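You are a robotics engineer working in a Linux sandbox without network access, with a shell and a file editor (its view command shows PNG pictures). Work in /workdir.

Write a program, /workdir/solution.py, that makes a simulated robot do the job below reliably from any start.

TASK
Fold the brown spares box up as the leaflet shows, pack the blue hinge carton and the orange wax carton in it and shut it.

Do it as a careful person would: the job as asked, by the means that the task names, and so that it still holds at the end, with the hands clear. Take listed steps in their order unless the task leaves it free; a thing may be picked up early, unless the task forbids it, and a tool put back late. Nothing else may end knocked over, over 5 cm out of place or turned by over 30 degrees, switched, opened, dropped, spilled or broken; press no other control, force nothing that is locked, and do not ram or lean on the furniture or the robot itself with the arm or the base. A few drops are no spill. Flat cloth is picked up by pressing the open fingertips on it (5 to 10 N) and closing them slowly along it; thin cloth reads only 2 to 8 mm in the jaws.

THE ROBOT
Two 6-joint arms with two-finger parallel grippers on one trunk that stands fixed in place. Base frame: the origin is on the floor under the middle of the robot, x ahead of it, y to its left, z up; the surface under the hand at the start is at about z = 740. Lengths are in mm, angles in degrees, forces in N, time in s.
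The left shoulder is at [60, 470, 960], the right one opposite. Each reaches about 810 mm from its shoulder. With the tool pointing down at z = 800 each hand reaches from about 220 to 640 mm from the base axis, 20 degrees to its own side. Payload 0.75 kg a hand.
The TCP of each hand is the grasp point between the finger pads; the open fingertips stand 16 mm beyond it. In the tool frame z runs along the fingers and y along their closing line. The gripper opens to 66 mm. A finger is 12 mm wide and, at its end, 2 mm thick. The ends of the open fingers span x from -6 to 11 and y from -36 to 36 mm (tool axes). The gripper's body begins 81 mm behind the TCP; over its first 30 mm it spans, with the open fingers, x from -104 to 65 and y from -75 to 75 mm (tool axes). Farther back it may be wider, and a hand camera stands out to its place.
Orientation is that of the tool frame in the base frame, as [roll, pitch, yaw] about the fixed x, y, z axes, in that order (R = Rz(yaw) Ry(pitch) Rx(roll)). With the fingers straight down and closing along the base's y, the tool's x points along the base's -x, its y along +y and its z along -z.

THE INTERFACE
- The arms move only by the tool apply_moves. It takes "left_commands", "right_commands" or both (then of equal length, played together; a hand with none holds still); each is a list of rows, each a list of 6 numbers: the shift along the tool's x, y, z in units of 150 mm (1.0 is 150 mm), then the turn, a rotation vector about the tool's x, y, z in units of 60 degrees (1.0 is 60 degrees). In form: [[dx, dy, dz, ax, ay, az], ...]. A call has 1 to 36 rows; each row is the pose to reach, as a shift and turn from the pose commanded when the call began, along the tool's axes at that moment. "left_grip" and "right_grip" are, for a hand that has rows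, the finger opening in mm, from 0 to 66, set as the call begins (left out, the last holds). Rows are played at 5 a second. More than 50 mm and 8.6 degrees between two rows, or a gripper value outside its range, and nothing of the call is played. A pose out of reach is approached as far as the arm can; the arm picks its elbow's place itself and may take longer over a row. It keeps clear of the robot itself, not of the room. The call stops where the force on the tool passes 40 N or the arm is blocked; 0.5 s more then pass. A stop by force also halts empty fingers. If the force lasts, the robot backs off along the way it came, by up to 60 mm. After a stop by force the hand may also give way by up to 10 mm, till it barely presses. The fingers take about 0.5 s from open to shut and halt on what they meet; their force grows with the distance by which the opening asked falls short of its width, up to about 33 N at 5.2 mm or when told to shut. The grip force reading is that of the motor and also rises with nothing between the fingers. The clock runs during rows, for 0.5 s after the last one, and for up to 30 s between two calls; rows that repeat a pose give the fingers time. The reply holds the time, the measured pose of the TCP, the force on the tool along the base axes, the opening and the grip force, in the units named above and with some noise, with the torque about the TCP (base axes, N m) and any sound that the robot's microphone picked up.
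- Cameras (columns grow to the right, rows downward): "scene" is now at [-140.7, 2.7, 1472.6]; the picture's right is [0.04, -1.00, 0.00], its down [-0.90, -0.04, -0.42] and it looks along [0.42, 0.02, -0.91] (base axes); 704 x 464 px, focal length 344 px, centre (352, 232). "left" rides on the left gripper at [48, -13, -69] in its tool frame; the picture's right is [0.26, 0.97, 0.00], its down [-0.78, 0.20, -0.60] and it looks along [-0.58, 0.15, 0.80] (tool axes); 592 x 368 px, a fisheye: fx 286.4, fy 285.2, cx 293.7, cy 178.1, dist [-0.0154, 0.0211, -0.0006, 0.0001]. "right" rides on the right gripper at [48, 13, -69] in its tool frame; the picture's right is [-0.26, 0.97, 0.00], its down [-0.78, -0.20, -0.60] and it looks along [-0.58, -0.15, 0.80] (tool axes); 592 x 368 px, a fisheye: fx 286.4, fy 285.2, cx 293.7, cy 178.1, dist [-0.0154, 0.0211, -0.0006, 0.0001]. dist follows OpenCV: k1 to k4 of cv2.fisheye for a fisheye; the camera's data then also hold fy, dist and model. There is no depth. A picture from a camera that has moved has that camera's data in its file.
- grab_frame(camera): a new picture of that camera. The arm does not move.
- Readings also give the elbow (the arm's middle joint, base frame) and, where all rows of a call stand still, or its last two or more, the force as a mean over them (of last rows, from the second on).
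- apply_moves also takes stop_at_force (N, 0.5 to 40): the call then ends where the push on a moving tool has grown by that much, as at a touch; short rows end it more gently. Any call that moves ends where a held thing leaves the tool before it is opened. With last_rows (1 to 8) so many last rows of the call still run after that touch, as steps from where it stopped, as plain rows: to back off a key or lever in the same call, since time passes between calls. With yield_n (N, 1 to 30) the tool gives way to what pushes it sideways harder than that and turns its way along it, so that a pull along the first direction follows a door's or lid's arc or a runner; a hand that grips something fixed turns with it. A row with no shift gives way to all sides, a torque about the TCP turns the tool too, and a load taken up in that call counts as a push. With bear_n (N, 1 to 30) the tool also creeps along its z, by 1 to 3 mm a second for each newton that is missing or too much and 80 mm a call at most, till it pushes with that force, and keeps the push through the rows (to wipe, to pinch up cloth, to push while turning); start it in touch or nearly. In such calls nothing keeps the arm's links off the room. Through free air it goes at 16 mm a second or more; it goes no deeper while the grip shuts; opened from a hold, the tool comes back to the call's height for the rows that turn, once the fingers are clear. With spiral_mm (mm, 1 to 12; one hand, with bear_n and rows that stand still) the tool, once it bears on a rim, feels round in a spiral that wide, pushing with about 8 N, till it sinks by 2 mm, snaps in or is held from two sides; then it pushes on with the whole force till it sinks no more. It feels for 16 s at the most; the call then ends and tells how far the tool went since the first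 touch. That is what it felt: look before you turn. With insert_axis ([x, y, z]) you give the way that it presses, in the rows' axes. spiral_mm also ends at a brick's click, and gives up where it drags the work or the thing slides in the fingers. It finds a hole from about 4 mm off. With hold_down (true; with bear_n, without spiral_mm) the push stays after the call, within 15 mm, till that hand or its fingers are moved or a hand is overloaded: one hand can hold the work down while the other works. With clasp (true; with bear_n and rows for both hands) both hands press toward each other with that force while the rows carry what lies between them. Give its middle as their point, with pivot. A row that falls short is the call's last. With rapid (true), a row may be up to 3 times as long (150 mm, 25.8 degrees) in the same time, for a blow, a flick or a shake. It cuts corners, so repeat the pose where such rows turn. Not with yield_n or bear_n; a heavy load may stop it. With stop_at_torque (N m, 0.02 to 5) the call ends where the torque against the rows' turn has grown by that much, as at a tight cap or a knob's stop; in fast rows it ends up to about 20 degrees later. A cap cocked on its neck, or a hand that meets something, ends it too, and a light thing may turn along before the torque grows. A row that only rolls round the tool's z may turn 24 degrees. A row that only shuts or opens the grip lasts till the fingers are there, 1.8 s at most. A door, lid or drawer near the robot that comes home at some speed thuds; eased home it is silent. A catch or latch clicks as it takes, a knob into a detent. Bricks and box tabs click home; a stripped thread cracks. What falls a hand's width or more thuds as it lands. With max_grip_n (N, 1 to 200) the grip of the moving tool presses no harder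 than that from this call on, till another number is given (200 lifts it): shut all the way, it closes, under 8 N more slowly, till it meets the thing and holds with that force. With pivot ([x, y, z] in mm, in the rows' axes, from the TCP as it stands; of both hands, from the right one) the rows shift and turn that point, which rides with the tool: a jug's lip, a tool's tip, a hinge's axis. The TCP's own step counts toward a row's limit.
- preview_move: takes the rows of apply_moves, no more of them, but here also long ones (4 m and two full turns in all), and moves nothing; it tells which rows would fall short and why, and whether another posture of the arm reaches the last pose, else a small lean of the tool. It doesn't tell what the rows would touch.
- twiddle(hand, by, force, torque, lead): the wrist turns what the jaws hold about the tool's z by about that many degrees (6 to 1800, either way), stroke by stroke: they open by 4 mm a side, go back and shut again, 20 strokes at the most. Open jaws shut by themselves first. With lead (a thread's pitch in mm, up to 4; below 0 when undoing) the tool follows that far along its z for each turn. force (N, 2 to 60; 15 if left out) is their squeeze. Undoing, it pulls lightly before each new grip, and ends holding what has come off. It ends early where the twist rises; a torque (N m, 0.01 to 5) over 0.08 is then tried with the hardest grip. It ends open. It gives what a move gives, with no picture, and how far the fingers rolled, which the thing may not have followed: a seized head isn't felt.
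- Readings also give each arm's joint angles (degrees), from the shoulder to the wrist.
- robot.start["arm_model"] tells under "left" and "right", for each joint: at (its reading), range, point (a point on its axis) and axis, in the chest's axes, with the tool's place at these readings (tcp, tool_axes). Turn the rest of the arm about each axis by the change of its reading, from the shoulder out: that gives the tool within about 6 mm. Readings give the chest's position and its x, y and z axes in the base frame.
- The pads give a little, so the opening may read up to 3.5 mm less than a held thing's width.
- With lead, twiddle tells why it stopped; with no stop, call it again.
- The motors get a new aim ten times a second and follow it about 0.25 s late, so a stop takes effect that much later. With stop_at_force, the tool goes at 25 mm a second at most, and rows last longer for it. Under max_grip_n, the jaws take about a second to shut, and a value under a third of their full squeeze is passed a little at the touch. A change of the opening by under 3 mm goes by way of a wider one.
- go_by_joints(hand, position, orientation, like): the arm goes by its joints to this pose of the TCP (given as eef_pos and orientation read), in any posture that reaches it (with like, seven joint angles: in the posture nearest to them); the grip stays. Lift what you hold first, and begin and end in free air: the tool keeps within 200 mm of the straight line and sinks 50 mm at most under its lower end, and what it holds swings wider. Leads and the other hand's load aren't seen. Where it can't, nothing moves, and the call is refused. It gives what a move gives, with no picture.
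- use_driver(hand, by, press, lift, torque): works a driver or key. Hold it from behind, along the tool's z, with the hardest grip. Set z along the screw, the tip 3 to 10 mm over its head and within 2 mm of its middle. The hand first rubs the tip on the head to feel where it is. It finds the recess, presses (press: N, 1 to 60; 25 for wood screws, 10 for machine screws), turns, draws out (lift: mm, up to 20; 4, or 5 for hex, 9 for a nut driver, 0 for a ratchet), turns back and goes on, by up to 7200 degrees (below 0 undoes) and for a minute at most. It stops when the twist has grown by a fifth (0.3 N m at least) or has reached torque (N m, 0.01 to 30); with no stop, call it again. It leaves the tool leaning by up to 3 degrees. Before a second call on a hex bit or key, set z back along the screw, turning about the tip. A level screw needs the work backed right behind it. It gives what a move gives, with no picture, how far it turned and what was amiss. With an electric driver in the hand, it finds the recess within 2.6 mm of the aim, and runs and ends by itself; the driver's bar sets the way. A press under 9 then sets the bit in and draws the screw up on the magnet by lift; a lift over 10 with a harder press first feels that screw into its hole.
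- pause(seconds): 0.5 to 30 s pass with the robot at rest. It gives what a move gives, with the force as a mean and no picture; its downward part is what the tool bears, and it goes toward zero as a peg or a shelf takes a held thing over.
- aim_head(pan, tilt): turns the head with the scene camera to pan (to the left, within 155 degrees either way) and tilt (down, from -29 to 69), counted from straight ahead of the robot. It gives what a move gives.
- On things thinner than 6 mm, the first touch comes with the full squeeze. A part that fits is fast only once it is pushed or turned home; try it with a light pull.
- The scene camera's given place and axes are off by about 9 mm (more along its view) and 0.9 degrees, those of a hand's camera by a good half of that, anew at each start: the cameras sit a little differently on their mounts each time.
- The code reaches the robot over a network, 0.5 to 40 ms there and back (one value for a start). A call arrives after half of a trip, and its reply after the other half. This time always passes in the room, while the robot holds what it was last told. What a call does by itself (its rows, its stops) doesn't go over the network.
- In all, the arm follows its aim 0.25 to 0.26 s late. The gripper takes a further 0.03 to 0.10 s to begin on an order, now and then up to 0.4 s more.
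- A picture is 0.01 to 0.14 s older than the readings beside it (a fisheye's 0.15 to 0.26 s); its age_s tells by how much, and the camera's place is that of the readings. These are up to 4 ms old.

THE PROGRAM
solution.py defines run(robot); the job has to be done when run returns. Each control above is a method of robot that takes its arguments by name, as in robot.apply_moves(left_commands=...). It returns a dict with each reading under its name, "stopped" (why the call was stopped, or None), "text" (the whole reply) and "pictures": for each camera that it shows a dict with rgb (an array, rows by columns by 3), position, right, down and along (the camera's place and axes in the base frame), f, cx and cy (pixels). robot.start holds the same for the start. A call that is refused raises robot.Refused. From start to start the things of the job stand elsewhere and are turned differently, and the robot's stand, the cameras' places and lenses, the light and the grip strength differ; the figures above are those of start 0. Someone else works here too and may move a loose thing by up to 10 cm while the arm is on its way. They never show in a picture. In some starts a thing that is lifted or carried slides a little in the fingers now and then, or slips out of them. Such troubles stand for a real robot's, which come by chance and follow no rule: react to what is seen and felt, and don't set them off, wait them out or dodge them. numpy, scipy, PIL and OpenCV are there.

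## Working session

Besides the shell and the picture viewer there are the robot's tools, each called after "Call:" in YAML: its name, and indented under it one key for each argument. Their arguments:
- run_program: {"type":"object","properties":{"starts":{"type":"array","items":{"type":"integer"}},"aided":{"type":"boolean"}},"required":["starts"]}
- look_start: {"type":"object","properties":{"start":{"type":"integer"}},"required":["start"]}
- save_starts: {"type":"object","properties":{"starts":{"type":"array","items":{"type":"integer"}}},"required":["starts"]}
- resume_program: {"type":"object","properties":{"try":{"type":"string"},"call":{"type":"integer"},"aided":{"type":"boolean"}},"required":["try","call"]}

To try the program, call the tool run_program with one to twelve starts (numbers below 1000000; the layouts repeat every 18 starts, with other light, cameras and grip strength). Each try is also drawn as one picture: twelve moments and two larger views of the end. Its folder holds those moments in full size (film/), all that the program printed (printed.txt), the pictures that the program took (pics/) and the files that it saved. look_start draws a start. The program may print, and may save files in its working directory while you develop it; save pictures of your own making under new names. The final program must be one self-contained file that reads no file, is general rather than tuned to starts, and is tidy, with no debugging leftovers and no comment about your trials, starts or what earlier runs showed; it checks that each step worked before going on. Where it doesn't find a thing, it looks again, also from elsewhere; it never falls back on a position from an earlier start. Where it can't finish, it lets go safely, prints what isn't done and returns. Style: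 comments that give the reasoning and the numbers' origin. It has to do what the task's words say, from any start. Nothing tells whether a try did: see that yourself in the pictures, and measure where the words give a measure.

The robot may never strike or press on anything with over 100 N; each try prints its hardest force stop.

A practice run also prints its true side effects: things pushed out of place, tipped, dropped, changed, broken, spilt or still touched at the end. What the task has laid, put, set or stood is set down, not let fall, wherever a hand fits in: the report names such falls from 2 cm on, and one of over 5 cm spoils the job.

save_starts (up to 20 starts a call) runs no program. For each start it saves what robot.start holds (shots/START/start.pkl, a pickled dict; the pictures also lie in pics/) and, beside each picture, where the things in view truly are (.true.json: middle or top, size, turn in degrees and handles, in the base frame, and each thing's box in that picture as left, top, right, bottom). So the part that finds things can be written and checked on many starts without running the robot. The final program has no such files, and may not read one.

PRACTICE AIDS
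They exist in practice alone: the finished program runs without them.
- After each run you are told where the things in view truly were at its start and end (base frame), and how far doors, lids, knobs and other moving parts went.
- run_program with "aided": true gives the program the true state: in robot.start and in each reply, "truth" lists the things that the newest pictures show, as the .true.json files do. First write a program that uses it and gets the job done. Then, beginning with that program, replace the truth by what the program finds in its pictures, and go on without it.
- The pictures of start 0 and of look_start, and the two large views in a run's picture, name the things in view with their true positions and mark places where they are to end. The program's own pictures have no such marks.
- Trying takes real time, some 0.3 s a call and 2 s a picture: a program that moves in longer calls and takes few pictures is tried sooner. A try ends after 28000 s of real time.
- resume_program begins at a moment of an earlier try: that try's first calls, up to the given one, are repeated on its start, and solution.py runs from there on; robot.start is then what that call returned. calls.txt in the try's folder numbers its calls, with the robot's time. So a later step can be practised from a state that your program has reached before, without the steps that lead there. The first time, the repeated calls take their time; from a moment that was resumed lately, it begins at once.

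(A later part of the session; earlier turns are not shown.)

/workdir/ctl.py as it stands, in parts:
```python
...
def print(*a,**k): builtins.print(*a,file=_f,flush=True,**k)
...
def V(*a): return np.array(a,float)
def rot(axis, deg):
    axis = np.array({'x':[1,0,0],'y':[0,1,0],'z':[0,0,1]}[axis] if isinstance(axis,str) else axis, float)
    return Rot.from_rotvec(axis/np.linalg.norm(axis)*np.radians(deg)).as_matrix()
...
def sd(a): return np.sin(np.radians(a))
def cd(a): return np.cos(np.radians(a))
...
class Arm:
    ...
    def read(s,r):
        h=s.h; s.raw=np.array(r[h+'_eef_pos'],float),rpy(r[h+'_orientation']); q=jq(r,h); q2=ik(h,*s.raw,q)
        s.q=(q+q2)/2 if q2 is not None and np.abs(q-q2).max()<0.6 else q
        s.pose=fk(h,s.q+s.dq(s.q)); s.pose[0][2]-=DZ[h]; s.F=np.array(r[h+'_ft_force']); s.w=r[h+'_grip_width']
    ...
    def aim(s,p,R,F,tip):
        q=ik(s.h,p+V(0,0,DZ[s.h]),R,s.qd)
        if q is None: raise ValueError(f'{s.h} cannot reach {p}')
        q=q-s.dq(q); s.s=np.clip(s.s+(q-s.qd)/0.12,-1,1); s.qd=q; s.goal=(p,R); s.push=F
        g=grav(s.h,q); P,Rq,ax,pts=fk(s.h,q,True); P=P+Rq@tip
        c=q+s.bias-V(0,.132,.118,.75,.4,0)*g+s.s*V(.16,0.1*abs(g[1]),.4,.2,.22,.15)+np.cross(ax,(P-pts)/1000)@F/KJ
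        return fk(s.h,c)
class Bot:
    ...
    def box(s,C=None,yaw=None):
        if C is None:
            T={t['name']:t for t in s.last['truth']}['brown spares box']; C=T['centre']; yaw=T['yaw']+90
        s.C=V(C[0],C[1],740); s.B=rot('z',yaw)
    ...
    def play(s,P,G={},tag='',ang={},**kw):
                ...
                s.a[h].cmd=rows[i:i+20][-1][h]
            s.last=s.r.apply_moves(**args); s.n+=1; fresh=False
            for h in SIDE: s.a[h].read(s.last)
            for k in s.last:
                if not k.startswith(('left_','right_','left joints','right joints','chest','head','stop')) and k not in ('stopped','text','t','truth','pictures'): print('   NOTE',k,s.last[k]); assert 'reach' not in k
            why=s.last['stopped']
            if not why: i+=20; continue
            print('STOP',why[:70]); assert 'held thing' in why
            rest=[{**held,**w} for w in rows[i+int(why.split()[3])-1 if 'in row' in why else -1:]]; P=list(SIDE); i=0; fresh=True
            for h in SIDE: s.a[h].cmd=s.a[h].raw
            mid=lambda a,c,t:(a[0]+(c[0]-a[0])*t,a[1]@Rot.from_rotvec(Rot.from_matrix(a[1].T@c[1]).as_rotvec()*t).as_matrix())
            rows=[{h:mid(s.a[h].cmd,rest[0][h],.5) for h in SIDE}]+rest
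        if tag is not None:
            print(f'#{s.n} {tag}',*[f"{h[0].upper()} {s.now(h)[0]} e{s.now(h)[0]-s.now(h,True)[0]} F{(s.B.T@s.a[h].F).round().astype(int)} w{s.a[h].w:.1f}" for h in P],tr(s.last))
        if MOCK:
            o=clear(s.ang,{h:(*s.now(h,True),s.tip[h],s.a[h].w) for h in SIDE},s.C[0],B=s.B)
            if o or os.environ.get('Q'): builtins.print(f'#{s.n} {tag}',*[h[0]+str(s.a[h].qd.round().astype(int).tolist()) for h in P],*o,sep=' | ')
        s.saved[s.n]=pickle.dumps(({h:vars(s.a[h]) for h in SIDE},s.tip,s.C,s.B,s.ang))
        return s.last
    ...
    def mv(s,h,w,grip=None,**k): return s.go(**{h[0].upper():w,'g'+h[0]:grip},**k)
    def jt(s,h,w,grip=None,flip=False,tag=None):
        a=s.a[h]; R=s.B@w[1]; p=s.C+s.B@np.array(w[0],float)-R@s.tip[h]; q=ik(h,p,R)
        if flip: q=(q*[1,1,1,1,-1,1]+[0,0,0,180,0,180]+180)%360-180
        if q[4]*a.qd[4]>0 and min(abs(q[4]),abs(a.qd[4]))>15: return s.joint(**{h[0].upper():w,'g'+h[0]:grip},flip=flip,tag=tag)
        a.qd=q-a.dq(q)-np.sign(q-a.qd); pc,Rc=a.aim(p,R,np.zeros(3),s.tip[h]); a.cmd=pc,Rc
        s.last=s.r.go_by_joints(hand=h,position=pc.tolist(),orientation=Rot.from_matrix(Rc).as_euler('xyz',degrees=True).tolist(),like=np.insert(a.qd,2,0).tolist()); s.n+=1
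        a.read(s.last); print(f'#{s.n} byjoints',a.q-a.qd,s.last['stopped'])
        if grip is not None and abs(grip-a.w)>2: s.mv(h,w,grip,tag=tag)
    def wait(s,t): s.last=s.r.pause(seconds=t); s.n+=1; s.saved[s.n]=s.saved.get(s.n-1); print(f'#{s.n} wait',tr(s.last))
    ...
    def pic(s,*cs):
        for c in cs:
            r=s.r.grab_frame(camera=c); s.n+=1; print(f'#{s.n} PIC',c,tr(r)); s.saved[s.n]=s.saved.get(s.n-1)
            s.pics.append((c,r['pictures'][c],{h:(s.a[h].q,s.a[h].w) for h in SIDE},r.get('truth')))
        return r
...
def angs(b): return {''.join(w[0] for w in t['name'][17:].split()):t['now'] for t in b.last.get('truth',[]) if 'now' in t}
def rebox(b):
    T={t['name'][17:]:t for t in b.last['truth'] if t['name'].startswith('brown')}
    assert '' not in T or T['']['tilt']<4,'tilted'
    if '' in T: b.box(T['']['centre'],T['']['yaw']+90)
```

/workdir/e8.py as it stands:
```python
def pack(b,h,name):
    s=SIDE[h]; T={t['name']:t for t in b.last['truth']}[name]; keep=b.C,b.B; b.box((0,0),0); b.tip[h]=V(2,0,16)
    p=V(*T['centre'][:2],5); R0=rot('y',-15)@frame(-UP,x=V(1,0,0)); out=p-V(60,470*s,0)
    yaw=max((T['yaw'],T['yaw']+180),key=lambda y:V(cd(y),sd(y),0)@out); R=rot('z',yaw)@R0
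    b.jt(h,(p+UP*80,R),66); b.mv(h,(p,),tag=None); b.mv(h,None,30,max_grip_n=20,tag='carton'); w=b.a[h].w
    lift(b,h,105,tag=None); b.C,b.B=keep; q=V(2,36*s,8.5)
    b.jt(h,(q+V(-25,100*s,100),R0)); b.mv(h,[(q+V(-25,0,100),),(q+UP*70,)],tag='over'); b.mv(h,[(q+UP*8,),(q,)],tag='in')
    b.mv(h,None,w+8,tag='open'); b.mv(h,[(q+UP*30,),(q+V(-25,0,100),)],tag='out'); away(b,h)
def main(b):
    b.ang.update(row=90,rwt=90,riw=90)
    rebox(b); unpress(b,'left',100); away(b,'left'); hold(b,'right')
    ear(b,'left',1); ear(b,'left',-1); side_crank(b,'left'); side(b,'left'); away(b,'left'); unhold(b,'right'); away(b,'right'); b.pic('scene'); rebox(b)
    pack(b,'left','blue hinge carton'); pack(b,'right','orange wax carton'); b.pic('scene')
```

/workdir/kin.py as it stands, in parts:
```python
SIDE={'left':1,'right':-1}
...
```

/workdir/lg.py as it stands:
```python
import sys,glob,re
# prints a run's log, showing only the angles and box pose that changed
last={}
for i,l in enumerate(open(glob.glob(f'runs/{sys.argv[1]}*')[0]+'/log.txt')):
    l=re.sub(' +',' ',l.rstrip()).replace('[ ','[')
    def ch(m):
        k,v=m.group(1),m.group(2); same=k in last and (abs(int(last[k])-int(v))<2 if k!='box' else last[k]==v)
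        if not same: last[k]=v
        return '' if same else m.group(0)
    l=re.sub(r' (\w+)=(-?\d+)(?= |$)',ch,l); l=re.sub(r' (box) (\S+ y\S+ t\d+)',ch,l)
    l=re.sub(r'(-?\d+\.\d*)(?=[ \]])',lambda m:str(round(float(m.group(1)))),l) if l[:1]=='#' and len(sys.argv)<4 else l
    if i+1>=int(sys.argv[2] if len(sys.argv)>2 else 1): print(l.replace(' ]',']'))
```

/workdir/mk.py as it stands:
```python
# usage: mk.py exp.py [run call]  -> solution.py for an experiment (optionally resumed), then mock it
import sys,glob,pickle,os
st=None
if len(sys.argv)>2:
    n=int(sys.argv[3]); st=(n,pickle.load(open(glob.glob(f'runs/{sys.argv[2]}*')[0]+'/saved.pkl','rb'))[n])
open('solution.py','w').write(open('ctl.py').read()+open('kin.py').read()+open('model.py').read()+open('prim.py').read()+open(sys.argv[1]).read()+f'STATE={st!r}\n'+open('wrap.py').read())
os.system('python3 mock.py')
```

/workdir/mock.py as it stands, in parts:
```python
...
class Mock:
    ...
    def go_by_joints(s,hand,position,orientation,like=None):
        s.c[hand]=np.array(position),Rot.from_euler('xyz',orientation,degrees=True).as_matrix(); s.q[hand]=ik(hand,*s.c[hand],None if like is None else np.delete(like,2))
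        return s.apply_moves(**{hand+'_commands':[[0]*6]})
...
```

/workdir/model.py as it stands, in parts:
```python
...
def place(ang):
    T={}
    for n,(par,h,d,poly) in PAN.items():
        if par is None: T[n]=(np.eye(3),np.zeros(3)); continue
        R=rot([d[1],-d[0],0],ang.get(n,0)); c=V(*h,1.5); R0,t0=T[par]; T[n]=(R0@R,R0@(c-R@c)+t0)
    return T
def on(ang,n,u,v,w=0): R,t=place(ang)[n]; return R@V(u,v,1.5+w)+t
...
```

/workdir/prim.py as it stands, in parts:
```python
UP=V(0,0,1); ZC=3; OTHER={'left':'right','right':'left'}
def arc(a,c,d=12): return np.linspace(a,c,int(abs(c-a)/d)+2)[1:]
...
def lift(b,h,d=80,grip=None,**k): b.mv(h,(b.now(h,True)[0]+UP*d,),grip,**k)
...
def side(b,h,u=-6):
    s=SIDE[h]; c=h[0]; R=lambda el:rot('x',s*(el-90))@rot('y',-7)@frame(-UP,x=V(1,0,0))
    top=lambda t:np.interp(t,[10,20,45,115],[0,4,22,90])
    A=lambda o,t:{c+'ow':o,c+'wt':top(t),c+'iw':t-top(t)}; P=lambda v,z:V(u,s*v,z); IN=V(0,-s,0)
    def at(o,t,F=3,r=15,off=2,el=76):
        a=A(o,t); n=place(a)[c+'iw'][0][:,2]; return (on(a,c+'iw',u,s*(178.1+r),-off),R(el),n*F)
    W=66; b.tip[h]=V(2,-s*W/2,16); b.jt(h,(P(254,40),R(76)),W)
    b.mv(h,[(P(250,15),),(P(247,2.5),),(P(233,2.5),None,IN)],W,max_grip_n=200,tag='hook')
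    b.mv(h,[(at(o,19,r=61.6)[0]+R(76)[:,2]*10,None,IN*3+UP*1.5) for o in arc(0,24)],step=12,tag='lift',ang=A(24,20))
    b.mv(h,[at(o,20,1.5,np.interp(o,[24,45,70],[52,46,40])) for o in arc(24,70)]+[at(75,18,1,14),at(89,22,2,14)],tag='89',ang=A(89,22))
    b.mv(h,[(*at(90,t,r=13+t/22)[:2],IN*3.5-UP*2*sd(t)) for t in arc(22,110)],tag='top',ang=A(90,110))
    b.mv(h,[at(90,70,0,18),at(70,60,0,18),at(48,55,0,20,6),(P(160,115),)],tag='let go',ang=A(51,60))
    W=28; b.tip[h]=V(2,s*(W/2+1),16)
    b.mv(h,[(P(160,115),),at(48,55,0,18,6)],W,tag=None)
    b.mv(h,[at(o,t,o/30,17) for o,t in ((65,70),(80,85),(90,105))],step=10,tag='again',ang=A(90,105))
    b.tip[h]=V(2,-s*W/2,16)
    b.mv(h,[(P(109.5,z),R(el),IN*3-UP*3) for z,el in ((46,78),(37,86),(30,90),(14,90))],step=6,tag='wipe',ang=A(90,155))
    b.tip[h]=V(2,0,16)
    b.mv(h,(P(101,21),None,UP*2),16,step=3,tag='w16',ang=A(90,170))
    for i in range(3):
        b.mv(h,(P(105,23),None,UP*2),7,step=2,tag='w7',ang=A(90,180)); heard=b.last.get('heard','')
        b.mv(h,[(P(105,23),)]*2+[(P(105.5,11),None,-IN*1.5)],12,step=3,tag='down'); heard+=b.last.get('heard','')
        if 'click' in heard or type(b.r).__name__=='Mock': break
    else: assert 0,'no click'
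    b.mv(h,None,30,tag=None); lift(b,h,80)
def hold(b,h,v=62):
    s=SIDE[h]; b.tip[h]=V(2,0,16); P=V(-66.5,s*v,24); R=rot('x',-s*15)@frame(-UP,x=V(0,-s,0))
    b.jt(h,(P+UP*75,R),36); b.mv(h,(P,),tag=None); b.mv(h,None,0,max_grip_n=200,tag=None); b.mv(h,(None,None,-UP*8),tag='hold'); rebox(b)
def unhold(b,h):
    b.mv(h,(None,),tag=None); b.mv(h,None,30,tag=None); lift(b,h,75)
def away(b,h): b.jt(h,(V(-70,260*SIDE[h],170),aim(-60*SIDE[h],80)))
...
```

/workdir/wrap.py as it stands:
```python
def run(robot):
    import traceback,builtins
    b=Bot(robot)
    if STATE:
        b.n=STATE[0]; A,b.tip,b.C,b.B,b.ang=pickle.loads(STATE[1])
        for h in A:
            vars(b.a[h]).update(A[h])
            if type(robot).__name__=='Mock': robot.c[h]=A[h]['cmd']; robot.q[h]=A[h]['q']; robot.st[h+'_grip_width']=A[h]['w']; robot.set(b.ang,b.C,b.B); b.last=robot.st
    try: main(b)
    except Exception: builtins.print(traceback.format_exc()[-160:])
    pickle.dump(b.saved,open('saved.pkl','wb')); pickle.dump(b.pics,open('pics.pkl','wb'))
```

```bash
cd /workdir; python3 - <<'E'
s=open('/workdir/ctl.py').read()
i=s.index("            rest=[{**held,**w}"); j=s.index("        if tag is not None:\n            print(f'#{s.n} {tag}'")
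s=s[:i]+'''            rows=rows[i+int(why.split()[3])-1 if 'in row' in why else -1:]; i=0; fresh=True
            for h in sorted(SIDE,key=lambda h:h in P):
                a=s.a[h]; a.cmd={**held,**rows[0]}[h]; s.n+=1
                s.last=s.r.go_by_joints(hand=h,position=a.cmd[0].tolist(),orientation=Rot.from_matrix(a.cmd[1]).as_euler('xyz',degrees=True).tolist(),like=np.insert(a.q,2,0).tolist())
'''+s[j:]
open('/workdir/ctl.py','w').write(s)
s=open('/workdir/prim.py').read()
i=s.index("    b.mv(h,(P(101,21),None,UP*2),16"); j=s.index("def hold(")
s=s[:i]+'''    seat(b,h,u)
def seat(b,h,u=-6):
    s=SIDE[h]; c=h[0]; P=lambda v,z:V(u,s*v,z)
    for i in range(3):
        b.mv(h,(P(105,24),),0,max_grip_n=200,step=3,tag='shut',ang={c+'wt':90,c+'iw':90}); heard=b.last.get('heard','')
        b.mv(h,None,0,max_grip_n=4,tag='ease'); heard+=b.last.get('heard','')
        b.mv(h,[(P(105.5,10),None,-UP*6)],step=3,tag='down'); heard+=b.last.get('heard','')
        if 'click' in heard or type(b.r).__name__=='Mock': break
    else: assert 0,'no click'
    b.mv(h,(None,),30,max_grip_n=200,tag=None); lift(b,h,80)
'''+s[j:]
open('/workdir/prim.py','w').write(s)
s=open('/workdir/e8.py').read()
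i=s.index('def main')
open('/workdir/prim.py','a').write(s[:i])
open('/workdir/e8.py','w').write('''def main(b):
    seat(b,'left'); away(b,'left'); unhold(b,'right'); away(b,'right'); b.pic('scene'); rebox(b)
    pack(b,'left','blue hinge carton'); pack(b,'right','orange wax carton'); b.pic('scene')
''')
E
python3 mk.py e8.py 045 191
```

```text
#192 shut | l[49, 43, 80, -10, 54, -125] | l.f--lwt -1@43 | l.f--liw -1@32 | HANDS 30 rail cam
#193 ease | l[49, 43, 80, -10, 54, -125] | l.f--lwt -1@43 | l.f--liw -1@32 | HANDS 30 rail cam
#194 down | l[49, 44, 80, -10, 52, -125] | l.f--low -1@38 | l.f--lwt -1@63 | l.f--liw -1@46 | HANDS 31 rail cam
#195 None | l[49, 44, 80, -10, 52, -125] | l.f--lfe -1@51 | l.f--low -1@19 | HANDS 31 rail cam
mock ok 39 calls 2 pics 77 s
```

Call:
resume_program:
  try: "045_start3"
  call: 191
  aided: true

```text
start 3: the program ran to its end; ended at 436 s after 36 calls; force stops 0; side effects: none; picture: runs/047_start3/film.png
truly, at the start (base frame, mm): brown spares box middle [304.0, 30.0, 741.0], turned -93.0 degrees; blue hinge carton middle [433.0, 365.0, 749.0], turned 136.0 degrees; brown spares box inside top [308.0, 30.0, 743.0], turned -93.0 degrees; orange wax carton middle [458.0, -264.0, 749.0], turned 51.0 degrees; brown spares box left wall top middle [314.0, 205.0, 741.0], turned to 0.0 degrees (shut 90.0, open 0.0); brown spares box left outer wall middle [312.0, 170.0, 741.0], turned to 0.0 degrees (shut 90.0, open 0.0); brown spares box left back ear middle [408.0, 159.0, 741.0], turned to 0.0 degrees (shut 90.0, open 0.0); brown spares box left inner wall middle [316.0, 239.0, 741.0], turned to 0.0 degrees (shut 90.0, open 0.0); brown spares box right outer wall middle [296.0, -110.0, 741.0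], turned to 0.0 degrees (shut 90.0, open 0.0); brown spares box right back ear middle [392.0, -110.0, 741.0], turned to 0.0 degrees (shut 90.0, open 0.0); brown spares box right wall top middle [294.0, -144.0, 741.0], turned to 0.0 degrees (shut 90.0, open 0.0); brown spares box right inner wall middle [292.0, -179.0, 741.0], turned to 0.0 degrees (shut 90.0, open 0.0); brown spares box right front ear middle [199.0, -99.0, 741.0], turned to -0.0 degrees (shut 90.0, open 0.0); brown spares box left front ear middle [215.0, 170.0, 741.0], turned to -0.0 degrees (shut 90.0, open 0.0); brown spares box left lid wing middle [507.0, 139.0, 741.0], turned to 0.0 degrees (shut 90.0, open 0.0); brown spares box back wall middle [402.0, 24.0, 741.0], turned to -0.0 degrees (shut 90.0, open 0.0)
truly, at the end (base frame, mm): brown spares box middle [435.0, 8.0, 741.0], turned -87.0 degrees; blue hinge carton middle [436.0, 45.0, 752.0], turned -176.0 degrees; brown spares box inside top [439.0, 9.0, 743.0], turned -87.0 degrees; orange wax carton middle [438.0, -29.0, 752.0], turned 3.0 degrees; brown spares box right lid wing middle [515.0, -108.0, 871.0], turned to 1.2 degrees (shut 90.0, open 0.0); brown spares box right wall top middle [441.0, -97.0, 805.0], turned to 83.3 degrees (shut 90.0, open 0.0); brown spares box left lid wing middle [504.0, 133.0, 871.0], turned to 0.1 degrees (shut 90.0, open 0.0); brown spares box left wall top middle [430.0, 113.0, 805.0], turned to 83.0 degrees (shut 90.0, open 0.0); brown spares box right front ear middle [404.0, -98.0, 772.0], turned to 89.6 degrees (shut 90.0, open 0.0); brown spares box right outer wall middle [441.0, -100.0, 773.0], turned to 89.6 degrees (shut 90.0, open 0.0); brown spares box left outer wall middle [430.0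, 117.0, 773.0], turned to 89.6 degrees (shut 90.0, open 0.0); brown spares box right inner wall middle [440.0, -93.0, 774.0], turned to 96.0 degrees (shut 90.0, open 0.0); brown spares box left inner wall middle [430.0, 110.0, 774.0], turned to 96.3 degrees (shut 90.0, open 0.0); brown spares box right back ear middle [479.0, -95.0, 774.0], turned to 89.6 degrees (shut 90.0, open 0.0); brown spares box left back ear middle [469.0, 115.0, 774.0], turned to 89.6 degrees (shut 90.0, open 0.0); brown spares box tuck flap middle [514.0, 12.0, 962.0], turned to -0.0 degrees (shut 90.0, open 0.0)
truly, parts that move: brown spares box left wall top turns from 90 (shut) to 0 (open) degrees: 0 at the start, 0 to 98.7 on the way, 83 at the end; brown spares box left outer wall turns from 90 (shut) to 0 (open) degrees: 0 at the start, 0 to 90.3 on the way, 89.6 at the end; brown spares box left back ear turns from 90 (shut) to 0 (open) degrees: 0 at the start, 0 to 89.9 on the way, 89.6 at the end; brown spares box left inner wall turns from 90 (shut) to 0 (open) degrees: 0 at the start, 0 to 109.9 on the way, 96.3 at the end; brown spares box right outer wall turns from 90 (shut) to 0 (open) degrees: 0 at the start, 0 to 89.6 on the way, 89.6 at the end; brown spares box right back ear turns from 90 (shut) to 0 (open) degrees: 0 at the start, 0 to 89.6 on the way, 89.6 at the end; brown spares box right wall top turns from 90 (shut) to 0 (open) degrees: 0 at the start, 0 to 83.3 on the way, 83.3 at the end; brown spares box right inner wall turns from 90 (shut) to 0 (open) degrees: 0 at the start, 0 to 96 on the way, 96 at the end
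```

```bash
cd /workdir; python3 lg.py 047
```

```text
#192 shut L [0 116 19] e[6 11 -5] F[4 0 -12] w8 box 436,9,742 y2 t0 bw=86 fw=90 lbe=90 liw=110 low=90 lwt=70 rbe=90 rfe=90 riw=96 row=90 rwt=83
#193 ease L [0 116 20] e[6 11 -4] F[0 6 -10] w9 box 436,8,743 y2 t1 liw=107 lwt=73
 NOTE heard click, click
#194 down L [0 115 3] e[6 10 -7] F[-3 8 8] w10 box 436,8,741 y2 t0 liw=98 lwt=83
#196 L [-5 104 90] e[1 -1 0] F[1 0 -6] w30 box 436,7,742 y2 t0 liw=96
#200 R [-66 -60 98] e[0 1 -1] F[2 2 -8] w30 box 435,8,741 y3 t0
#203 PIC scene
#207 carton L [396 452 5] e[-1 1 0] F[2 0 4] w51.6
#210 over L [1 38 77] e[-1 2 -1] F[-9 13 2] w51.6
#211 in L [2 37 7] e[0 1 -1] F[0 -1 3] w51.6
#212 open L [1 38 5] e[-1 2 -3] F[-6 9 2] w59.5
#213 out L [-23 35 111] e[0 -1 2] F[10 -15 -3] w59.5
#218 carton R [518 -290 2] e[1 -2 -3] F[-4 -1 5] w44.2
#222 over R [3 -39 79] e[1 -3 1] F[-11 -12 3] w44.2
#223 in R [3 -38 7] e[1 -2 -2] F[2 2 4] w44.2
#224 open R [3 -38 6] e[1 -2 -2] F[0 -1 3] w52.3
#225 out R [-26 -35 108] e[-3 1 -1] F[12 14 -4] w52.3
#227 PIC scene
```

```bash
cd /workdir; sed -i "s/^    s=SIDE\[h\]; c=h\[0\]; P=lambda v,z:V(u,s\*v,z)$/    s=SIDE[h]; c=h[0]; P=lambda v,z:V(u,s*v,z); b.tip[h]=V(2,0,16)/" prim.py; cat > e9.py <<'E'
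def flap(b,h,a=115):
    s=SIDE[h]; b.tip[h]=V(2,0,16); A0={k:angs(b).get(k,0) for k in ('bw','l')}
    at=lambda t,v=80:(on({**A0,'tf':t},'tf',259+27,s*v),rot('y',90-A0['bw']-A0['l']-t)@aim(-90*s,0))
    b.jt(h,at(0,170),50); b.mv(h,at(0),tag='at flap'); b.mv(h,None,0,max_grip_n=15,tag='clamp')
    b.mv(h,[at(t) for t in arc(0,60)],tag='tf',ang={'tf':60}); b.mv(h,[at(t) for t in arc(60,a)],tag='tf',ang={'tf':a}); b.mv(h,[at(t) for t in arc(a,62)],tag='tf',ang={'tf':62})
    b.mv(h,None,30,tag=None); b.mv(h,at(62,170),tag='off')
def wing(b,h,w=12):
    s=SIDE[h]; W=56; b.tip[h]=V(2,-s*(W/2+1),16); A0={k:angs(b).get(k,0) for k in ('bw','l')}; n=h[0]+'lw'
    R=lambda t:aim(-s*np.interp(t,[0,90],[100,90]),20)
    at=lambda t,off=2,r=40:(on({**A0,n:t},n,188,s*(97.6+r),-off),R(t))
    b.jt(h,at(0,25,90),W); b.mv(h,at(0,15),tag='behind')
    for t0,t1 in ((0,45),(45,90),(90,135)): b.mv(h,[at(t) for t in arc(t0,t1)],tag=f'w{t1}',ang={n:t1})
    b.tip[h]=V(2,0,16); P=on(A0,'l',190,s*67,5); b.mv(h,[(P,)]*5,w,max_grip_n=200,tag='pinch',ang={n:163})
    b.mv(h,[(P,),(P+V(-15,0,0),)],66,tag=None); b.mv(h,[(P+V(-15,s*80,15),)],tag='off',ang={n:90})
def close(b,h,f1=112):
    s=SIDE[h]; W=40; bw=angs(b).get('bw',88); l0=angs(b).get('l',0); f0=angs(b).get('tf',62); v=30*s
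    R=lambda p:rot('y',-p)@aim(-90*s,55); b.tip[h]=V(7.5,-s*W/2,16)
    at=lambda l,f,off=1.5:(on({'bw':bw,'l':l,'tf':f},'tf',259+32,v,-off),R(.6*(l+bw-90)))
    p=at(l0,f0,12); b.jt(h,(p[0]+V(0,90*s,30),p[1]),W); b.mv(h,p,tag='over flap'); l1=166-bw
    F=lambda l:np.interp(l,[l0,45],[f0,f1])
    for a,c in ((l0,25),(25,45),(45,63),(63,l1)): b.mv(h,[at(l,F(l)) for l in arc(a,c,6)],tag=f'l{c}',ang={'l':c,'tf':F(c)})
    b.tip[h]=V(7.5,s*W/2,16); P=lambda l:on({'bw':bw,'l':l},'l',232,v,-1.5)
    b.mv(h,(P(l1),R(0),-UP),tag='upright',ang={'tf':95}); b.mv(h,(P(181-bw),R(-8),-UP*5),step=8,tag='shut',ang={'l':180-bw,'tf':88}); b.wait(10)
    b.mv(h,(P(181-bw)+UP*8,),tag='ease'); b.mv(h,(P(181-bw)+UP*60,),tag='off')
def main(b):
    b.ang.update(bw=86); rebox(b)
    hold(b,'left',40); flap(b,'right'); wing(b,'right'); away(b,'right'); unhold(b,'left'); away(b,'left')
    hold(b,'right',40); wing(b,'left'); away(b,'left'); unhold(b,'right'); away(b,'right'); b.pic('scene'); rebox(b)
    close(b,'right'); away(b,'right'); b.wait(10); b.pic('scene')
E
Q=1 python3 mk.py e9.py 047 227
```

```text
#229 None | l[52, 32, 84, 8, 52, 136]
#230 None | l[52, 40, 87, 10, 42, 133]
#231 None | l[52, 40, 87, 10, 42, 133]
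#232 hold | l[52, 40, 87, 10, 42, 133]
#233 None | r[10, 42, 85, 99, 83, -122]
#234 at flap | r[20, 45, 78, 105, 74, -120]
#235 clamp | r[20, 45, 78, 105, 74, -120]
MOCK call 9 right jump [  21.   41.   85.  107.   75. -180.] [ 21.  41.  86. 108.  75. 174.]
#236 tf | r[21, 43, 86, 107, 74, 174]
#237 tf | r[21, 46, 86, 108, 75, 116] | r.f+-rlw -1@53
#238 tf | r[21, 43, 86, 107, 74, 172]
#239 None | r[21, 43, 86, 107, 74, 172]
#240 off | r[11, 40, 93, 100, 83, 170]
#243 None | r[9, 61, 52, 75, 84, -111]
#244 behind | r[14, 60, 53, 77, 79, -110]
#245 w45 | r[16, 49, 77, 83, 70, -120]
#246 w90 | r[20, 45, 84, 89, 63, -123]
#247 w135 | r[23, 48, 78, 89, 61, -119]
#248 pinch | r[23, 48, 78, 90, 61, -120]
#249 None | r[24, 45, 83, 91, 60, -123]
#250 off | r[15, 40, 91, 87, 67, -126]
#251 None | r[30, 4, 112, 11, 55, -34]
#252 None | l[52, 40, 87, 10, 42, 133]
#253 None | l[52, 40, 87, 10, 42, 133]
#254  | l[52, 32, 84, 8, 52, 136]
#256 None | l[34, 0, 117, 2, 55, -28]
#258 None | r[49, 34, 81, 17, 54, 132]
#259 None | r[49, 41, 84, 19, 44, 129]
#260 None | r[49, 41, 84, 19, 44, 129]
#261 hold | r[49, 41, 84, 19, 44, 129]
#262 None | l[9, 52, 71, 71, 79, -122]
#263 behind | l[15, 52, 70, 73, 75, -120]
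#264 w45 | l[17, 43, 88, 81, 67, -129]
#265 w90 | l[22, 40, 94, 88, 60, -132]
#266 w135 | l[24, 43, 88, 88, 58, -128]
#267 pinch | l[25, 43, 88, 89, 58, -128]
#268 None | l[26, 41, 92, 91, 57, -131]
#269 off | l[16, 35, 101, 85, 64, -134]
#270 None | l[34, 0, 117, 2, 55, -28]
#271 None | r[49, 41, 84, 19, 44, 129]
#272 None | r[49, 41, 84, 19, 44, 129]
#273  | r[49, 34, 81, 17, 54, 132]
#275 None | r[30, 4, 112, 11, 55, -34]
#277 None | r[26, 38, 49, 37, 80, -66]
#278 over flap | r[34, 57, 21, 35, 84, -54]
MOCK call 52 right jump [ 34.  56.  20.  35.  84. -54.] [ 36.  42.  47.  35.  69. -61.]
#279 l25 | r[41, 29, 79, 33, 42, -70]
#280 l45 | r[46, 25, 96, 34, 19, -77]
MOCK call 54 right jump [ 50.  25. 105.  43.   4. -88.] [ 51.  26. 107. -33.  -2. -13.]
#281 l63 | r[51, 26, 107, -33, -2, -13]
MOCK call 55 right jump [ 51.  26. 107. -33.  -2. -13.] [ 53.  27. 109.  22.  -8. -69.]
#282 l80 | r[55, 31, 112, 27, -20, -76]
MOCK call 56 right jump [  50.   27.  105.   79.    5. -121.] [ 49.  28. 103.  54.  11. -95.]
#283 upright | r[43, 34, 90, 47, 40, -76]
#284 shut | r[41, 39, 85, 49, 46, -76]
#286 ease | r[41, 38, 85, 49, 47, -75]
#287 off | r[41, 33, 83, 45, 52, -69]
#288 None | r[33, 3, 113, 11, 55, -31]
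mock ok 63 calls 2 pics 109 s
```

```bash
cd /workdir; python3 - <<'E'
s=open('/workdir/e9.py').read()
s=s.replace("aim(-90*s,0))","aim(-90*s,0,180))").replace("R=lambda p:rot('y',-p)@aim(-90*s,55); b.tip[h]=V(7.5,","R=lambda p:rot('y',-p)@aim(-90*s,np.interp(p,[0,25],[70,90])); b.tip[h]=V(2,").replace("b.tip[h]=V(7.5,s*W/2,16)","b.tip[h]=V(2,s*W/2,16)")
s=s.replace("hold(b,'left',40); flap","hold(b,'left',30,((365,0),0)); flap").replace("hold(b,'right',40)","hold(b,'right',30)")
open('/workdir/e9.py','w').write(s)
s=open('/workdir/prim.py').read()
s=s.replace("def hold(b,h,v=62):","def hold(b,h,v=62,to=None):").replace("b.mv(h,None,0,max_grip_n=200,tag=None); b.mv(h,(None,None,-UP*8),tag='hold'); rebox(b)","b.mv(h,None,0,max_grip_n=200,tag=None)\n    if to: b.box(*to); b.mv(h,(P+UP,R),step=20,tag='shift')\n    b.mv(h,(None,None,-UP*8),tag='hold'); rebox(b)")
open('/workdir/prim.py','w').write(s)
E
Q=1 python3 mk.py e9.py 047 227
```

```text
#229 None | l[52, 34, 81, 8, 53, 137]
#230 None | l[52, 41, 84, 10, 43, 135]
#231 None | l[52, 41, 84, 10, 43, 135]
#232 shift | l[59, 36, 94, 10, 38, 137]
#233 hold | l[59, 36, 94, 10, 38, 137]
#235 None | r[11, 30, 110, 104, 82, 44]
#236 at flap | r[23, 34, 103, 113, 73, 46]
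#237 clamp | r[23, 34, 103, 113, 73, 46]
#238 tf | r[24, 33, 108, 115, 74, -19]
#239 tf | r[24, 36, 108, 116, 75, -77] | r.f--rlw -1@56
#240 tf | r[24, 33, 108, 115, 74, -21]
#241 None | r[24, 33, 108, 115, 74, -21]
#242 off | r[12, 29, 116, 105, 82, -23]
#243 None | r[9, 44, 88, 80, 76, -129]
#244 behind | r[15, 44, 87, 83, 72, -127]
#245 w45 | r[18, 36, 103, 92, 65, -135]
#246 w90 | r[23, 34, 108, 101, 59, -138]
#247 w135 | r[26, 36, 102, 101, 57, -134]
#248 pinch | r[27, 36, 102, 102, 56, -135]
#249 None | r[28, 35, 106, 104, 56, -137]
#250 off | r[17, 28, 114, 96, 63, -139]
#251 None | r[38, -9, 127, 9, 52, -22]
#252 None | l[59, 36, 94, 10, 38, 137]
#253 None | l[59, 36, 94, 10, 38, 137]
#254  | l[59, 28, 92, 7, 48, 141]
#256 None | l[41, -7, 125, 1, 53, -24]
#258 None | r[57, 27, 93, 15, 47, 142]
#259 None | r[57, 35, 96, 18, 36, 139]
#260 None | r[57, 35, 96, 18, 36, 139]
#261 hold | r[57, 35, 96, 18, 36, 139]
#262 None | l[12, 44, 86, 72, 77, -130]
#263 behind | l[18, 45, 86, 76, 73, -129]
#264 w45 | l[21, 37, 101, 84, 66, -136]
#265 w90 | l[26, 35, 106, 93, 60, -139]
#266 w135 | l[29, 37, 101, 93, 58, -136]
#267 pinch | l[29, 37, 101, 94, 57, -136]
#268 None | l[30, 35, 105, 96, 57, -139]
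#269 off | l[20, 29, 113, 89, 64, -140]
#270 None | l[41, -7, 125, 1, 53, -24]
#271 None | r[57, 35, 96, 18, 36, 139]
#272 None | r[57, 35, 96, 18, 36, 139]
#273  | r[57, 27, 93, 15, 47, 142]
#275 None | r[38, -9, 127, 9, 52, -22]
#277 None | r[34, 25, 68, 23, 77, -56]
#278 over flap | r[42, 39, 49, 21, 80, -47]
#279 l25 | r[55, 28, 75, -1, 61, -32]
#280 l45 | r[64, 31, 81, -21, 60, -13]
#281 l63 | r[70, 32, 90, -37, 54, 6]
#282 l80 | r[74, 37, 94, -54, 53, 25]
#283 upright | r[54, 28, 94, 22, 42, -45]
#284 shut | r[51, 33, 91, 30, 46, -51]
#286 ease | r[51, 32, 91, 29, 47, -50]
#287 off | r[51, 27, 88, 27, 54, -47]
#288 None | r[42, -10, 128, 8, 51, -18]
mock ok 63 calls 2 pics 108 s
```

Call:
resume_program:
  try: "047_start3"
  call: 227
  aided: true

```text
start 3: the program ran to its end; ended at 573 s after 63 calls; force stops 0; side effects: none; picture: runs/048_start3/film.png
truly, at the start (base frame, mm): brown spares box middle [304.0, 30.0, 741.0], turned -93.0 degrees; blue hinge carton middle [433.0, 365.0, 749.0], turned 136.0 degrees; brown spares box inside top [308.0, 30.0, 743.0], turned -93.0 degrees; orange wax carton middle [458.0, -264.0, 749.0], turned 51.0 degrees; brown spares box left wall top middle [314.0, 205.0, 741.0], turned to 0.0 degrees (shut 90.0, open 0.0); brown spares box left outer wall middle [312.0, 170.0, 741.0], turned to 0.0 degrees (shut 90.0, open 0.0); brown spares box left back ear middle [408.0, 159.0, 741.0], turned to 0.0 degrees (shut 90.0, open 0.0); brown spares box left inner wall middle [316.0, 239.0, 741.0], turned to 0.0 degrees (shut 90.0, open 0.0); brown spares box right outer wall middle [296.0, -110.0, 741.0], turned to 0.0 degrees (shut 90.0, open 0.0); brown spares box right back ear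 middle [392.0, -110.0, 741.0], turned to 0.0 degrees (shut 90.0, open 0.0); brown spares box right wall top middle [294.0, -144.0, 741.0], turned to 0.0 degrees (shut 90.0, open 0.0); brown spares box right inner wall middle [292.0, -179.0, 741.0], turned to 0.0 degrees (shut 90.0, open 0.0); brown spares box right front ear middle [199.0, -99.0, 741.0], turned to -0.0 degrees (shut 90.0, open 0.0); brown spares box left front ear middle [215.0, 170.0, 741.0], turned to -0.0 degrees (shut 90.0, open 0.0); brown spares box left lid wing middle [507.0, 139.0, 741.0], turned to 0.0 degrees (shut 90.0, open 0.0); brown spares box back wall middle [402.0, 24.0, 741.0], turned to -0.0 degrees (shut 90.0, open 0.0)
truly, at the end (base frame, mm): brown spares box middle [377.0, 14.0, 742.0], turned -83.0 degrees; blue hinge carton middle [368.0, 51.0, 753.0], turned -171.0 degrees; brown spares box inside top [381.0, 14.0, 743.0], turned -83.0 degrees; orange wax carton middle [362.0, -28.0, 752.0], turned 7.0 degrees; brown spares box left lid wing middle [373.0, 135.0, 844.0], turned to -7.1 degrees (shut 90.0, open 0.0); brown spares box right lid wing middle [403.0, -104.0, 844.0], turned to -7.1 degrees (shut 90.0, open 0.0); brown spares box left wall top middle [364.0, 118.0, 804.0], turned to 94.9 degrees (shut 90.0, open 0.0); brown spares box right wall top middle [390.0, -91.0, 804.0], turned to 94.9 degrees (shut 90.0, open 0.0); brown spares box left outer wall middle [363.0, 121.0, 773.0], turned to 89.6 degrees (shut 90.0, open 0.0); brown spares box right front ear middle [354.0, -95.0, 771.0], turned to 89.6 degrees (shut 90.0, open 0.0); brown spares box left inner wall middle [364.0, 114.0, 773.0], turned to 84.4 degrees (shut 90.0, open 0.0); brown spares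 box right outer wall middle [390.0, -94.0, 773.0], turned to 89.6 degrees (shut 90.0, open 0.0); brown spares box left back ear middle [399.0, 122.0, 771.0], turned to 89.6 degrees (shut 90.0, open 0.0); brown spares box right inner wall middle [390.0, -87.0, 773.0], turned to 84.4 degrees (shut 90.0, open 0.0); brown spares box right back ear middle [426.0, -86.0, 771.0], turned to 89.6 degrees (shut 90.0, open 0.0); brown spares box tuck flap middle [307.0, 5.0, 871.0], turned to 44.9 degrees (shut 90.0, open 0.0)
truly, parts that move: brown spares box left wall top turns from 90 (shut) to 0 (open) degrees: 0 at the start, 0 to 98.7 on the way, 94.9 at the end; brown spares box left outer wall turns from 90 (shut) to 0 (open) degrees: 0 at the start, 0 to 90.3 on the way, 89.6 at the end; brown spares box left back ear turns from 90 (shut) to 0 (open) degrees: 0 at the start, 0 to 89.9 on the way, 89.6 at the end; brown spares box left inner wall turns from 90 (shut) to 0 (open) degrees: 0 at the start, 0 to 109.9 on the way, 84.4 at the end; brown spares box right outer wall turns from 90 (shut) to 0 (open) degrees: 0 at the start, 0 to 89.6 on the way, 89.6 at the end; brown spares box right back ear turns from 90 (shut) to 0 (open) degrees: 0 at the start, 0 to 89.6 on the way, 89.6 at the end; brown spares box right wall top turns from 90 (shut) to 0 (open) degrees: 0 at the start, 0 to 95 on the way, 94.9 at the end; brown spares box right inner wall turns from 90 (shut) to 0 (open) degrees: 0 at the start, 0 to 96 on the way, 84.4 at the end
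```

```bash
cd /workdir; python3 lg.py 048
```

```text
#232 shift L [-65 30 26] e[1 0 1] F[8 -12 -7] w2 box 365,0,742 y0 t0 bw=86 fw=90 lbe=90 liw=96 low=90 lwt=83 rfe=90 riw=96 row=90 rwt=83
#233 hold L [-67 31 25] e[0 1 0] F[8 -12 2] w2 box 364,1,742 y0 t0
#236 at flap R [78 -78 220] e[-2 2 -1] F[-10 -4 3] w50 box 363,2,741 y0 t0
#237 clamp R [81 -78 220] e[1 2 0] F[-7 -3 3] w2.2
#238 tf R [52 -77 213] e[-4 3 4] F[0 0 7] w4 l=4 tf=46
#239 tf R [49 -76 186] e[-4 4 2] F[-10 -3 6] w2 rlw=-17 tf=109
#240 tf R [52 -77 208] e[-3 3 0] F[1 1 -2] w2 rlw=-4 tf=60
#242 off R [55 -170 207] e[0 0 0] F[10 2 -8] w30 l=2
#244 behind R [87 -137 122] e[-1 1 0] F[-10 -3 4] w56 rbe=90
#245 w45 R [54 -136 122] e[8 -9 -2] F[14 0 -10] w56 box 362,2,743 y0 t1 bw=89 rlw=15
#246 w90 R [49 -114 123] e[15 -14 -1] F[14 -2 -8] w56 bw=91 l=10 rlw=22
#247 w135 R [62 -87 124] e[18 -16 0] F[-6 -11 5] w56 box 364,5,742 y1 t1 rlw=26
#248 pinch R [78 -74 125] e[9 -7 0] F[12 3 -7] w12 box 363,5,742 y1 t0 l=8 rlw=20 tf=55
#250 off R [54 -150 142] e[0 -2 2] F[11 5 -9] w66 box 349,-7,743 y-6 t1 rlw=14
#254 L [-67 29 99] e[-2 0 -1] F[-1 0 -7] w30 box 359,2,741 y-1 t0 l=2 tf=51
#261 hold R [-67 -29 22] e[-1 1 -2] F[1 0 13] w2 box 363,3,742 y-1 t0 rlw=12
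#263 behind L [78 137 123] e[0 -1 0] F[-9 3 4] w55.9
#264 w45 L [46 136 122] e[10 8 1] F[14 -1 -8] w56 box 363,3,743 y-1 t1 llw=15
#265 w90 L [40 115 122] e[17 15 1] F[13 3 -6] w55 box 364,3,743 y-1 t1 llw=34 l=11
#266 w135 L [55 89 122] e[22 19 0] F[-5 12 6] w55 box 365,1,743 y-2 t1 llw=25 l=14
#267 pinch L [70 78 125] e[12 11 0] F[14 -2 -10] w12 box 365,0,744 y-2 t2 l=9
#269 off L [44 150 141] e[1 3 1] F[11 -4 -7] w66 box 350,16,743 y8 t2 llw=16 l=6
#273 R [-65 -30 99] e[0 3 0] F[1 1 -7] w30 box 367,14,741 y6 t0 l=2 tf=45
#276 PIC scene llw=13
#278 over flap R [55 -28 223] e[-6 2 -2] F[-17 -13 -5] w39.8
#279 l25 R [-14 -29 182] e[-1 1 5] F[11 14 3] w40 l=25 tf=70
#280 l45 R [-39 -26 135] e[-4 4 4] F[-2 -1 8] w40 box 370,15,741 y7 t0 llw=8 lwt=90 l=42 riw=90 rlw=8 rwt=90 tf=103
#281 l63 R [-53 -24 100] e[-3 6 4] F[-1 1 9] w41 box 373,17,741 y6 t0 lwt=94 l=57 riw=85 rwt=94 tf=101
#282 l78 R [-60 -26 68] e[-6 4 4] F[0 3 6] w41 box 376,16,742 y7 t0 liw=84 l=73 rlw=-14 tf=92
#283 upright R [-29 -28 94] e[1 2 3] F[-7 -6 3] w40 box 378,16,742 y7 t0 l=76 rlw=-16 tf=57
#284 shut R [-32 -29 72] e[1 1 8] F[-8 -8 15] w39 box 378,15,741 y7 t0 l=87 rlw=-24 tf=43
#285 wait tf=38
#286 ease R [-32 -29 79] e[2 1 7] F[7 8 -4] w40 box 378,15,742 y7 t0 l=84 rlw=-22 tf=44
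#287 off R [-32 -32 128] e[1 -2 3] F[3 2 -5] w40 box 377,14,742 y7 t0 llw=-7 l=61 rlw=-7
#289 wait
#290 PIC scene
```

```bash
cd /workdir; python3 - <<'E'
s=open('/workdir/e9.py').read()
s=s.replace("""    at=lambda t,off=2,r=40:(on({**A0,n:t},n,188,s*(97.6+r),-off),R(t))
    b.jt(h,at(0,25,90),W); b.mv(h,at(0,15),tag='behind')""","""    def at(t,off=2,r=42,F=1):
        g=np.interp(t,[0,15,40,90],[0,1,1,0]); A={'bw':A0['bw']+4*g,'l':A0['l']+6*g,n:t}
        return (on(A,n,182,s*(97.6+r),-off),R(t),place(A)[n][0][:,2]*F*np.interp(t,[0,15,40,90],[0,5,5,3.5]))
    b.jt(h,at(0,25,90),W); b.mv(h,at(0,15),tag='behind')""")
s=s.replace("hold(b,'left',30,((365,0),0)); flap(b,'right'); wing","wing").replace("f1=112","f1=108")
s=s.replace("at=lambda l,f,off=1.5:(on({'bw':bw,'l':l,'tf':f},'tf',259+32,v,-off),R(.6*(l+bw-90)))","at=lambda l,f,off=1.5:(on({'bw':bw,'l':l,'tf':f},'tf',259+32,v,-off),R(.6*(l+bw-90)),V(-sd(l+bw),0,cd(l+bw))*2.2*(off<3))")
s=s.replace("s=SIDE[h]; W=40; bw","s=SIDE[h]; W=37; bw")
open('/workdir/e9.py','w').write(s)
E
python3 mk.py e9.py 048 242
```

```text
#282 l80 | r[75, 37, 94, -54, 54, 26] | r.rail-chest 14
mock ok 48 calls 2 pics 80 s
```

Call:
resume_program:
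  try: "048_start3"
  call: 242
  aided: true

```text
start 3: the program ran to its end; ended at 574 s after 48 calls; force stops 0; side effects: none; picture: runs/049_start3/film.png
truly, at the start (base frame, mm): brown spares box middle [304.0, 30.0, 741.0], turned -93.0 degrees; blue hinge carton middle [433.0, 365.0, 749.0], turned 136.0 degrees; brown spares box inside top [308.0, 30.0, 743.0], turned -93.0 degrees; orange wax carton middle [458.0, -264.0, 749.0], turned 51.0 degrees; brown spares box left wall top middle [314.0, 205.0, 741.0], turned to 0.0 degrees (shut 90.0, open 0.0); brown spares box left outer wall middle [312.0, 170.0, 741.0], turned to 0.0 degrees (shut 90.0, open 0.0); brown spares box left back ear middle [408.0, 159.0, 741.0], turned to 0.0 degrees (shut 90.0, open 0.0); brown spares box left inner wall middle [316.0, 239.0, 741.0], turned to 0.0 degrees (shut 90.0, open 0.0); brown spares box right outer wall middle [296.0, -110.0, 741.0], turned to 0.0 degrees (shut 90.0, open 0.0); brown spares box right back ear middle [392.0, -110.0, 741.0], turned to 0.0 degrees (shut 90.0, open 0.0); brown spares box right wall top middle [294.0, -144.0, 741.0], turned to 0.0 degrees (shut 90.0, open 0.0); brown spares box right inner wall middle [292.0, -179.0, 741.0], turned to 0.0 degrees (shut 90.0, open 0.0); brown spares box right front ear middle [199.0, -99.0, 741.0], turned to -0.0 degrees (shut 90.0, open 0.0); brown spares box left front ear middle [215.0, 170.0, 741.0], turned to -0.0 degrees (shut 90.0, open 0.0); brown spares box left lid wing middle [507.0, 139.0, 741.0], turned to 0.0 degrees (shut 90.0, open 0.0); brown spares box back wall middle [402.0, 24.0, 741.0], turned to -0.0 degrees (shut 90.0, open 0.0)
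truly, at the end (base frame, mm): brown spares box middle [378.0, 2.0, 741.0], turned -88.0 degrees; blue hinge carton middle [375.0, 40.0, 752.0], turned -177.0 degrees; orange wax carton middle [377.0, -37.0, 752.0], turned 3.0 degrees; brown spares box right lid wing middle [377.0, -96.0, 817.0], turned to 88.3 degrees (shut 90.0, open 0.0); brown spares box left lid wing middle [371.0, 99.0, 817.0], turned to 88.3 degrees (shut 90.0, open 0.0); brown spares box right wall top middle [382.0, -104.0, 805.0], turned to 83.4 degrees (shut 90.0, open 0.0); brown spares box left wall top middle [375.0, 107.0, 805.0], turned to 83.0 degrees (shut 90.0, open 0.0); brown spares box right outer wall middle [382.0, -107.0, 773.0], turned to 89.6 degrees (shut 90.0, open 0.0); brown spares box left outer wall middle [375.0, 110.0, 773.0], turned to 89.6 degrees (shut 90.0, open 0.0); brown spares box right inner wall middle [382.0, -100.0, 774.0], turned to 95.9 degrees (shut 90.0, open 0.0); brown spares box left inner wall middle [375.0, 103.0, 774.0], turned to 96.3 degrees (shut 90.0, open 0.0); brown spares box right back ear middle [418.0, -102.0, 771.0], turned to 89.6 degrees (shut 90.0, open 0.0); brown spares box tuck flap middle [304.0, -1.0, 862.0], turned to 43.7 degrees (shut 90.0, open 0.0); brown spares box lid middle [387.0, 2.0, 837.0], turned to 58.9 degrees (shut 90.0, open 0.0); brown spares box front wall middle [313.0, -1.0, 773.0], turned to 91.2 degrees (shut 90.0, open 0.0); brown spares box back wall middle [444.0, 4.0, 773.0], turned to 91.2 degrees (shut 90.0, open 0.0)
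truly, parts that move: brown spares box left wall top turns from 90 (shut) to 0 (open) degrees: 0 at the start, 0 to 83 on the way, 83 at the end; brown spares box left outer wall turns from 90 (shut) to 0 (open) degrees: 0 at the start, 0 to 89.6 on the way, 89.6 at the end; brown spares box left back ear turns from 90 (shut) to 0 (open) degrees: 0 at the start, 0 to 89.6 on the way, 89.6 at the end; brown spares box left inner wall turns from 90 (shut) to 0 (open) degrees: 0 at the start, 0 to 96.3 on the way, 96.3 at the end; brown spares box right outer wall turns from 90 (shut) to 0 (open) degrees: 0 at the start, 0 to 89.6 on the way, 89.6 at the end; brown spares box right back ear turns from 90 (shut) to 0 (open) degrees: 0 at the start, 0 to 89.6 on the way, 89.6 at the end; brown spares box right wall top turns from 90 (shut) to 0 (open) degrees: 0 at the start, 0 to 83.4 on the way, 83.4 at the end; brown spares box right inner wall turns from 90 (shut) to 0 (open) degrees: 0 at the start, 0 to 96 on the way, 95.9 at the end
```

```bash
cd /workdir; python3 lg.py 049
```

```text
#244 behind R [86 -139 115] e[-2 1 -1] F[-9 -3 5] w56 box 363,2,741 y0 t0 bw=86 fw=90 lbe=90 liw=96 low=90 lwt=83 l=2 rbe=90 riw=96 rlw=-4 row=90 rwt=83
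#245 w45 R [25 -126 110] e[-7 3 -3] F[12 0 -10] w56 box 362,2,744 y-1 t2 bw=91 l=6 rlw=52
#246 w90 R [28 -98 116] e[-3 1 -3] F[5 -1 -10] w56 box 364,4,743 y1 t1 rlw=92
#247 w135 R [46 -71 118] e[4 -2 0] F[-10 -6 3] w56 box 366,7,742 y3 t0 l=-4 rlw=130 tf=56
#248 pinch R [72 -71 122] e[3 -4 -3] F[8 2 -10] w10 box 365,6,742 y2 t1 l=2 rlw=163
#250 off R [52 -149 142] e[-2 -2 2] F[10 3 -8] w66 box 365,6,742 y2 t0 bw=87 rlw=86
#254 L [-65 28 99] e[-1 0 -1] F[0 -1 -7] w30 box 363,4,741 y0 t0
#261 hold R [-66 -29 23] e[1 1 -1] F[2 4 15] w2 box 363,4,742 y0 t0
#263 behind L [86 139 116] e[0 -1 0] F[-10 4 5] w55.7
#264 w45 L [26 126 111] e[-4 -3 -2] F[12 -1 -8] w56 box 363,4,743 y0 t2 bw=91 llw=49 l=6
#265 w90 L [26 98 116] e[-3 -2 -2] F[-1 4 -9] w56 box 363,4,742 y0 t1 llw=93 l=-2
#266 w135 L [43 70 118] e[3 1 0] F[-9 7 4] w56 box 364,4,741 y0 t0 llw=140 l=-4
#267 pinch L [66 69 124] e[0 2 -1] F[7 -4 -2] w15 box 364,4,743 y0 t1 llw=158 l=2
#269 off L [51 150 141] e[0 3 1] F[10 -4 -8] w66 box 364,3,742 y0 t0 bw=85 llw=88
#273 R [-66 -30 98] e[0 2 -1] F[2 2 -8] w30 box 364,3,741 y0 t0
#276 PIC scene
#278 over flap R [50 -29 221] e[-5 1 -2] F[-13 -12 -4] w37 box 364,4,741 y0 t0 tf=58
#279 l25 R [-21 -26 177] e[-9 4 2] F[9 15 2] w37 bw=91 l=23 tf=81
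#280 l45 R [-48 -25 131] e[-12 5 -1] F[-1 2 7] w37 box 367,4,741 y0 t0 l=44 rlw=88 tf=94
#281 l63 R [-60 -26 94] e[-8 4 -2] F[0 2 6] w37 box 373,3,741 y1 t0 l=64 tf=84
#282 l78 R [-64 -30 63] e[-8 0 -1] F[-1 2 4] w37 box 377,1,741 y2 t0 l=78 tf=74
#283 upright R [-30 -30 91] e[0 0 0] F[-6 -9 3] w37 box 379,2,741 y2 t0 tf=56
#284 shut R [-32 -31 72] e[2 -1 7] F[-8 -12 17] w36 l=87 tf=38
#285 wait tf=35
#286 ease R [-32 -30 76] e[1 0 3] F[3 4 -6] w37 tf=43
#287 off R [-33 -32 128] e[1 -2 3] F[2 2 -7] w37 box 378,2,741 y2 t0 l=62
#289 wait l=59
#290 PIC scene
```

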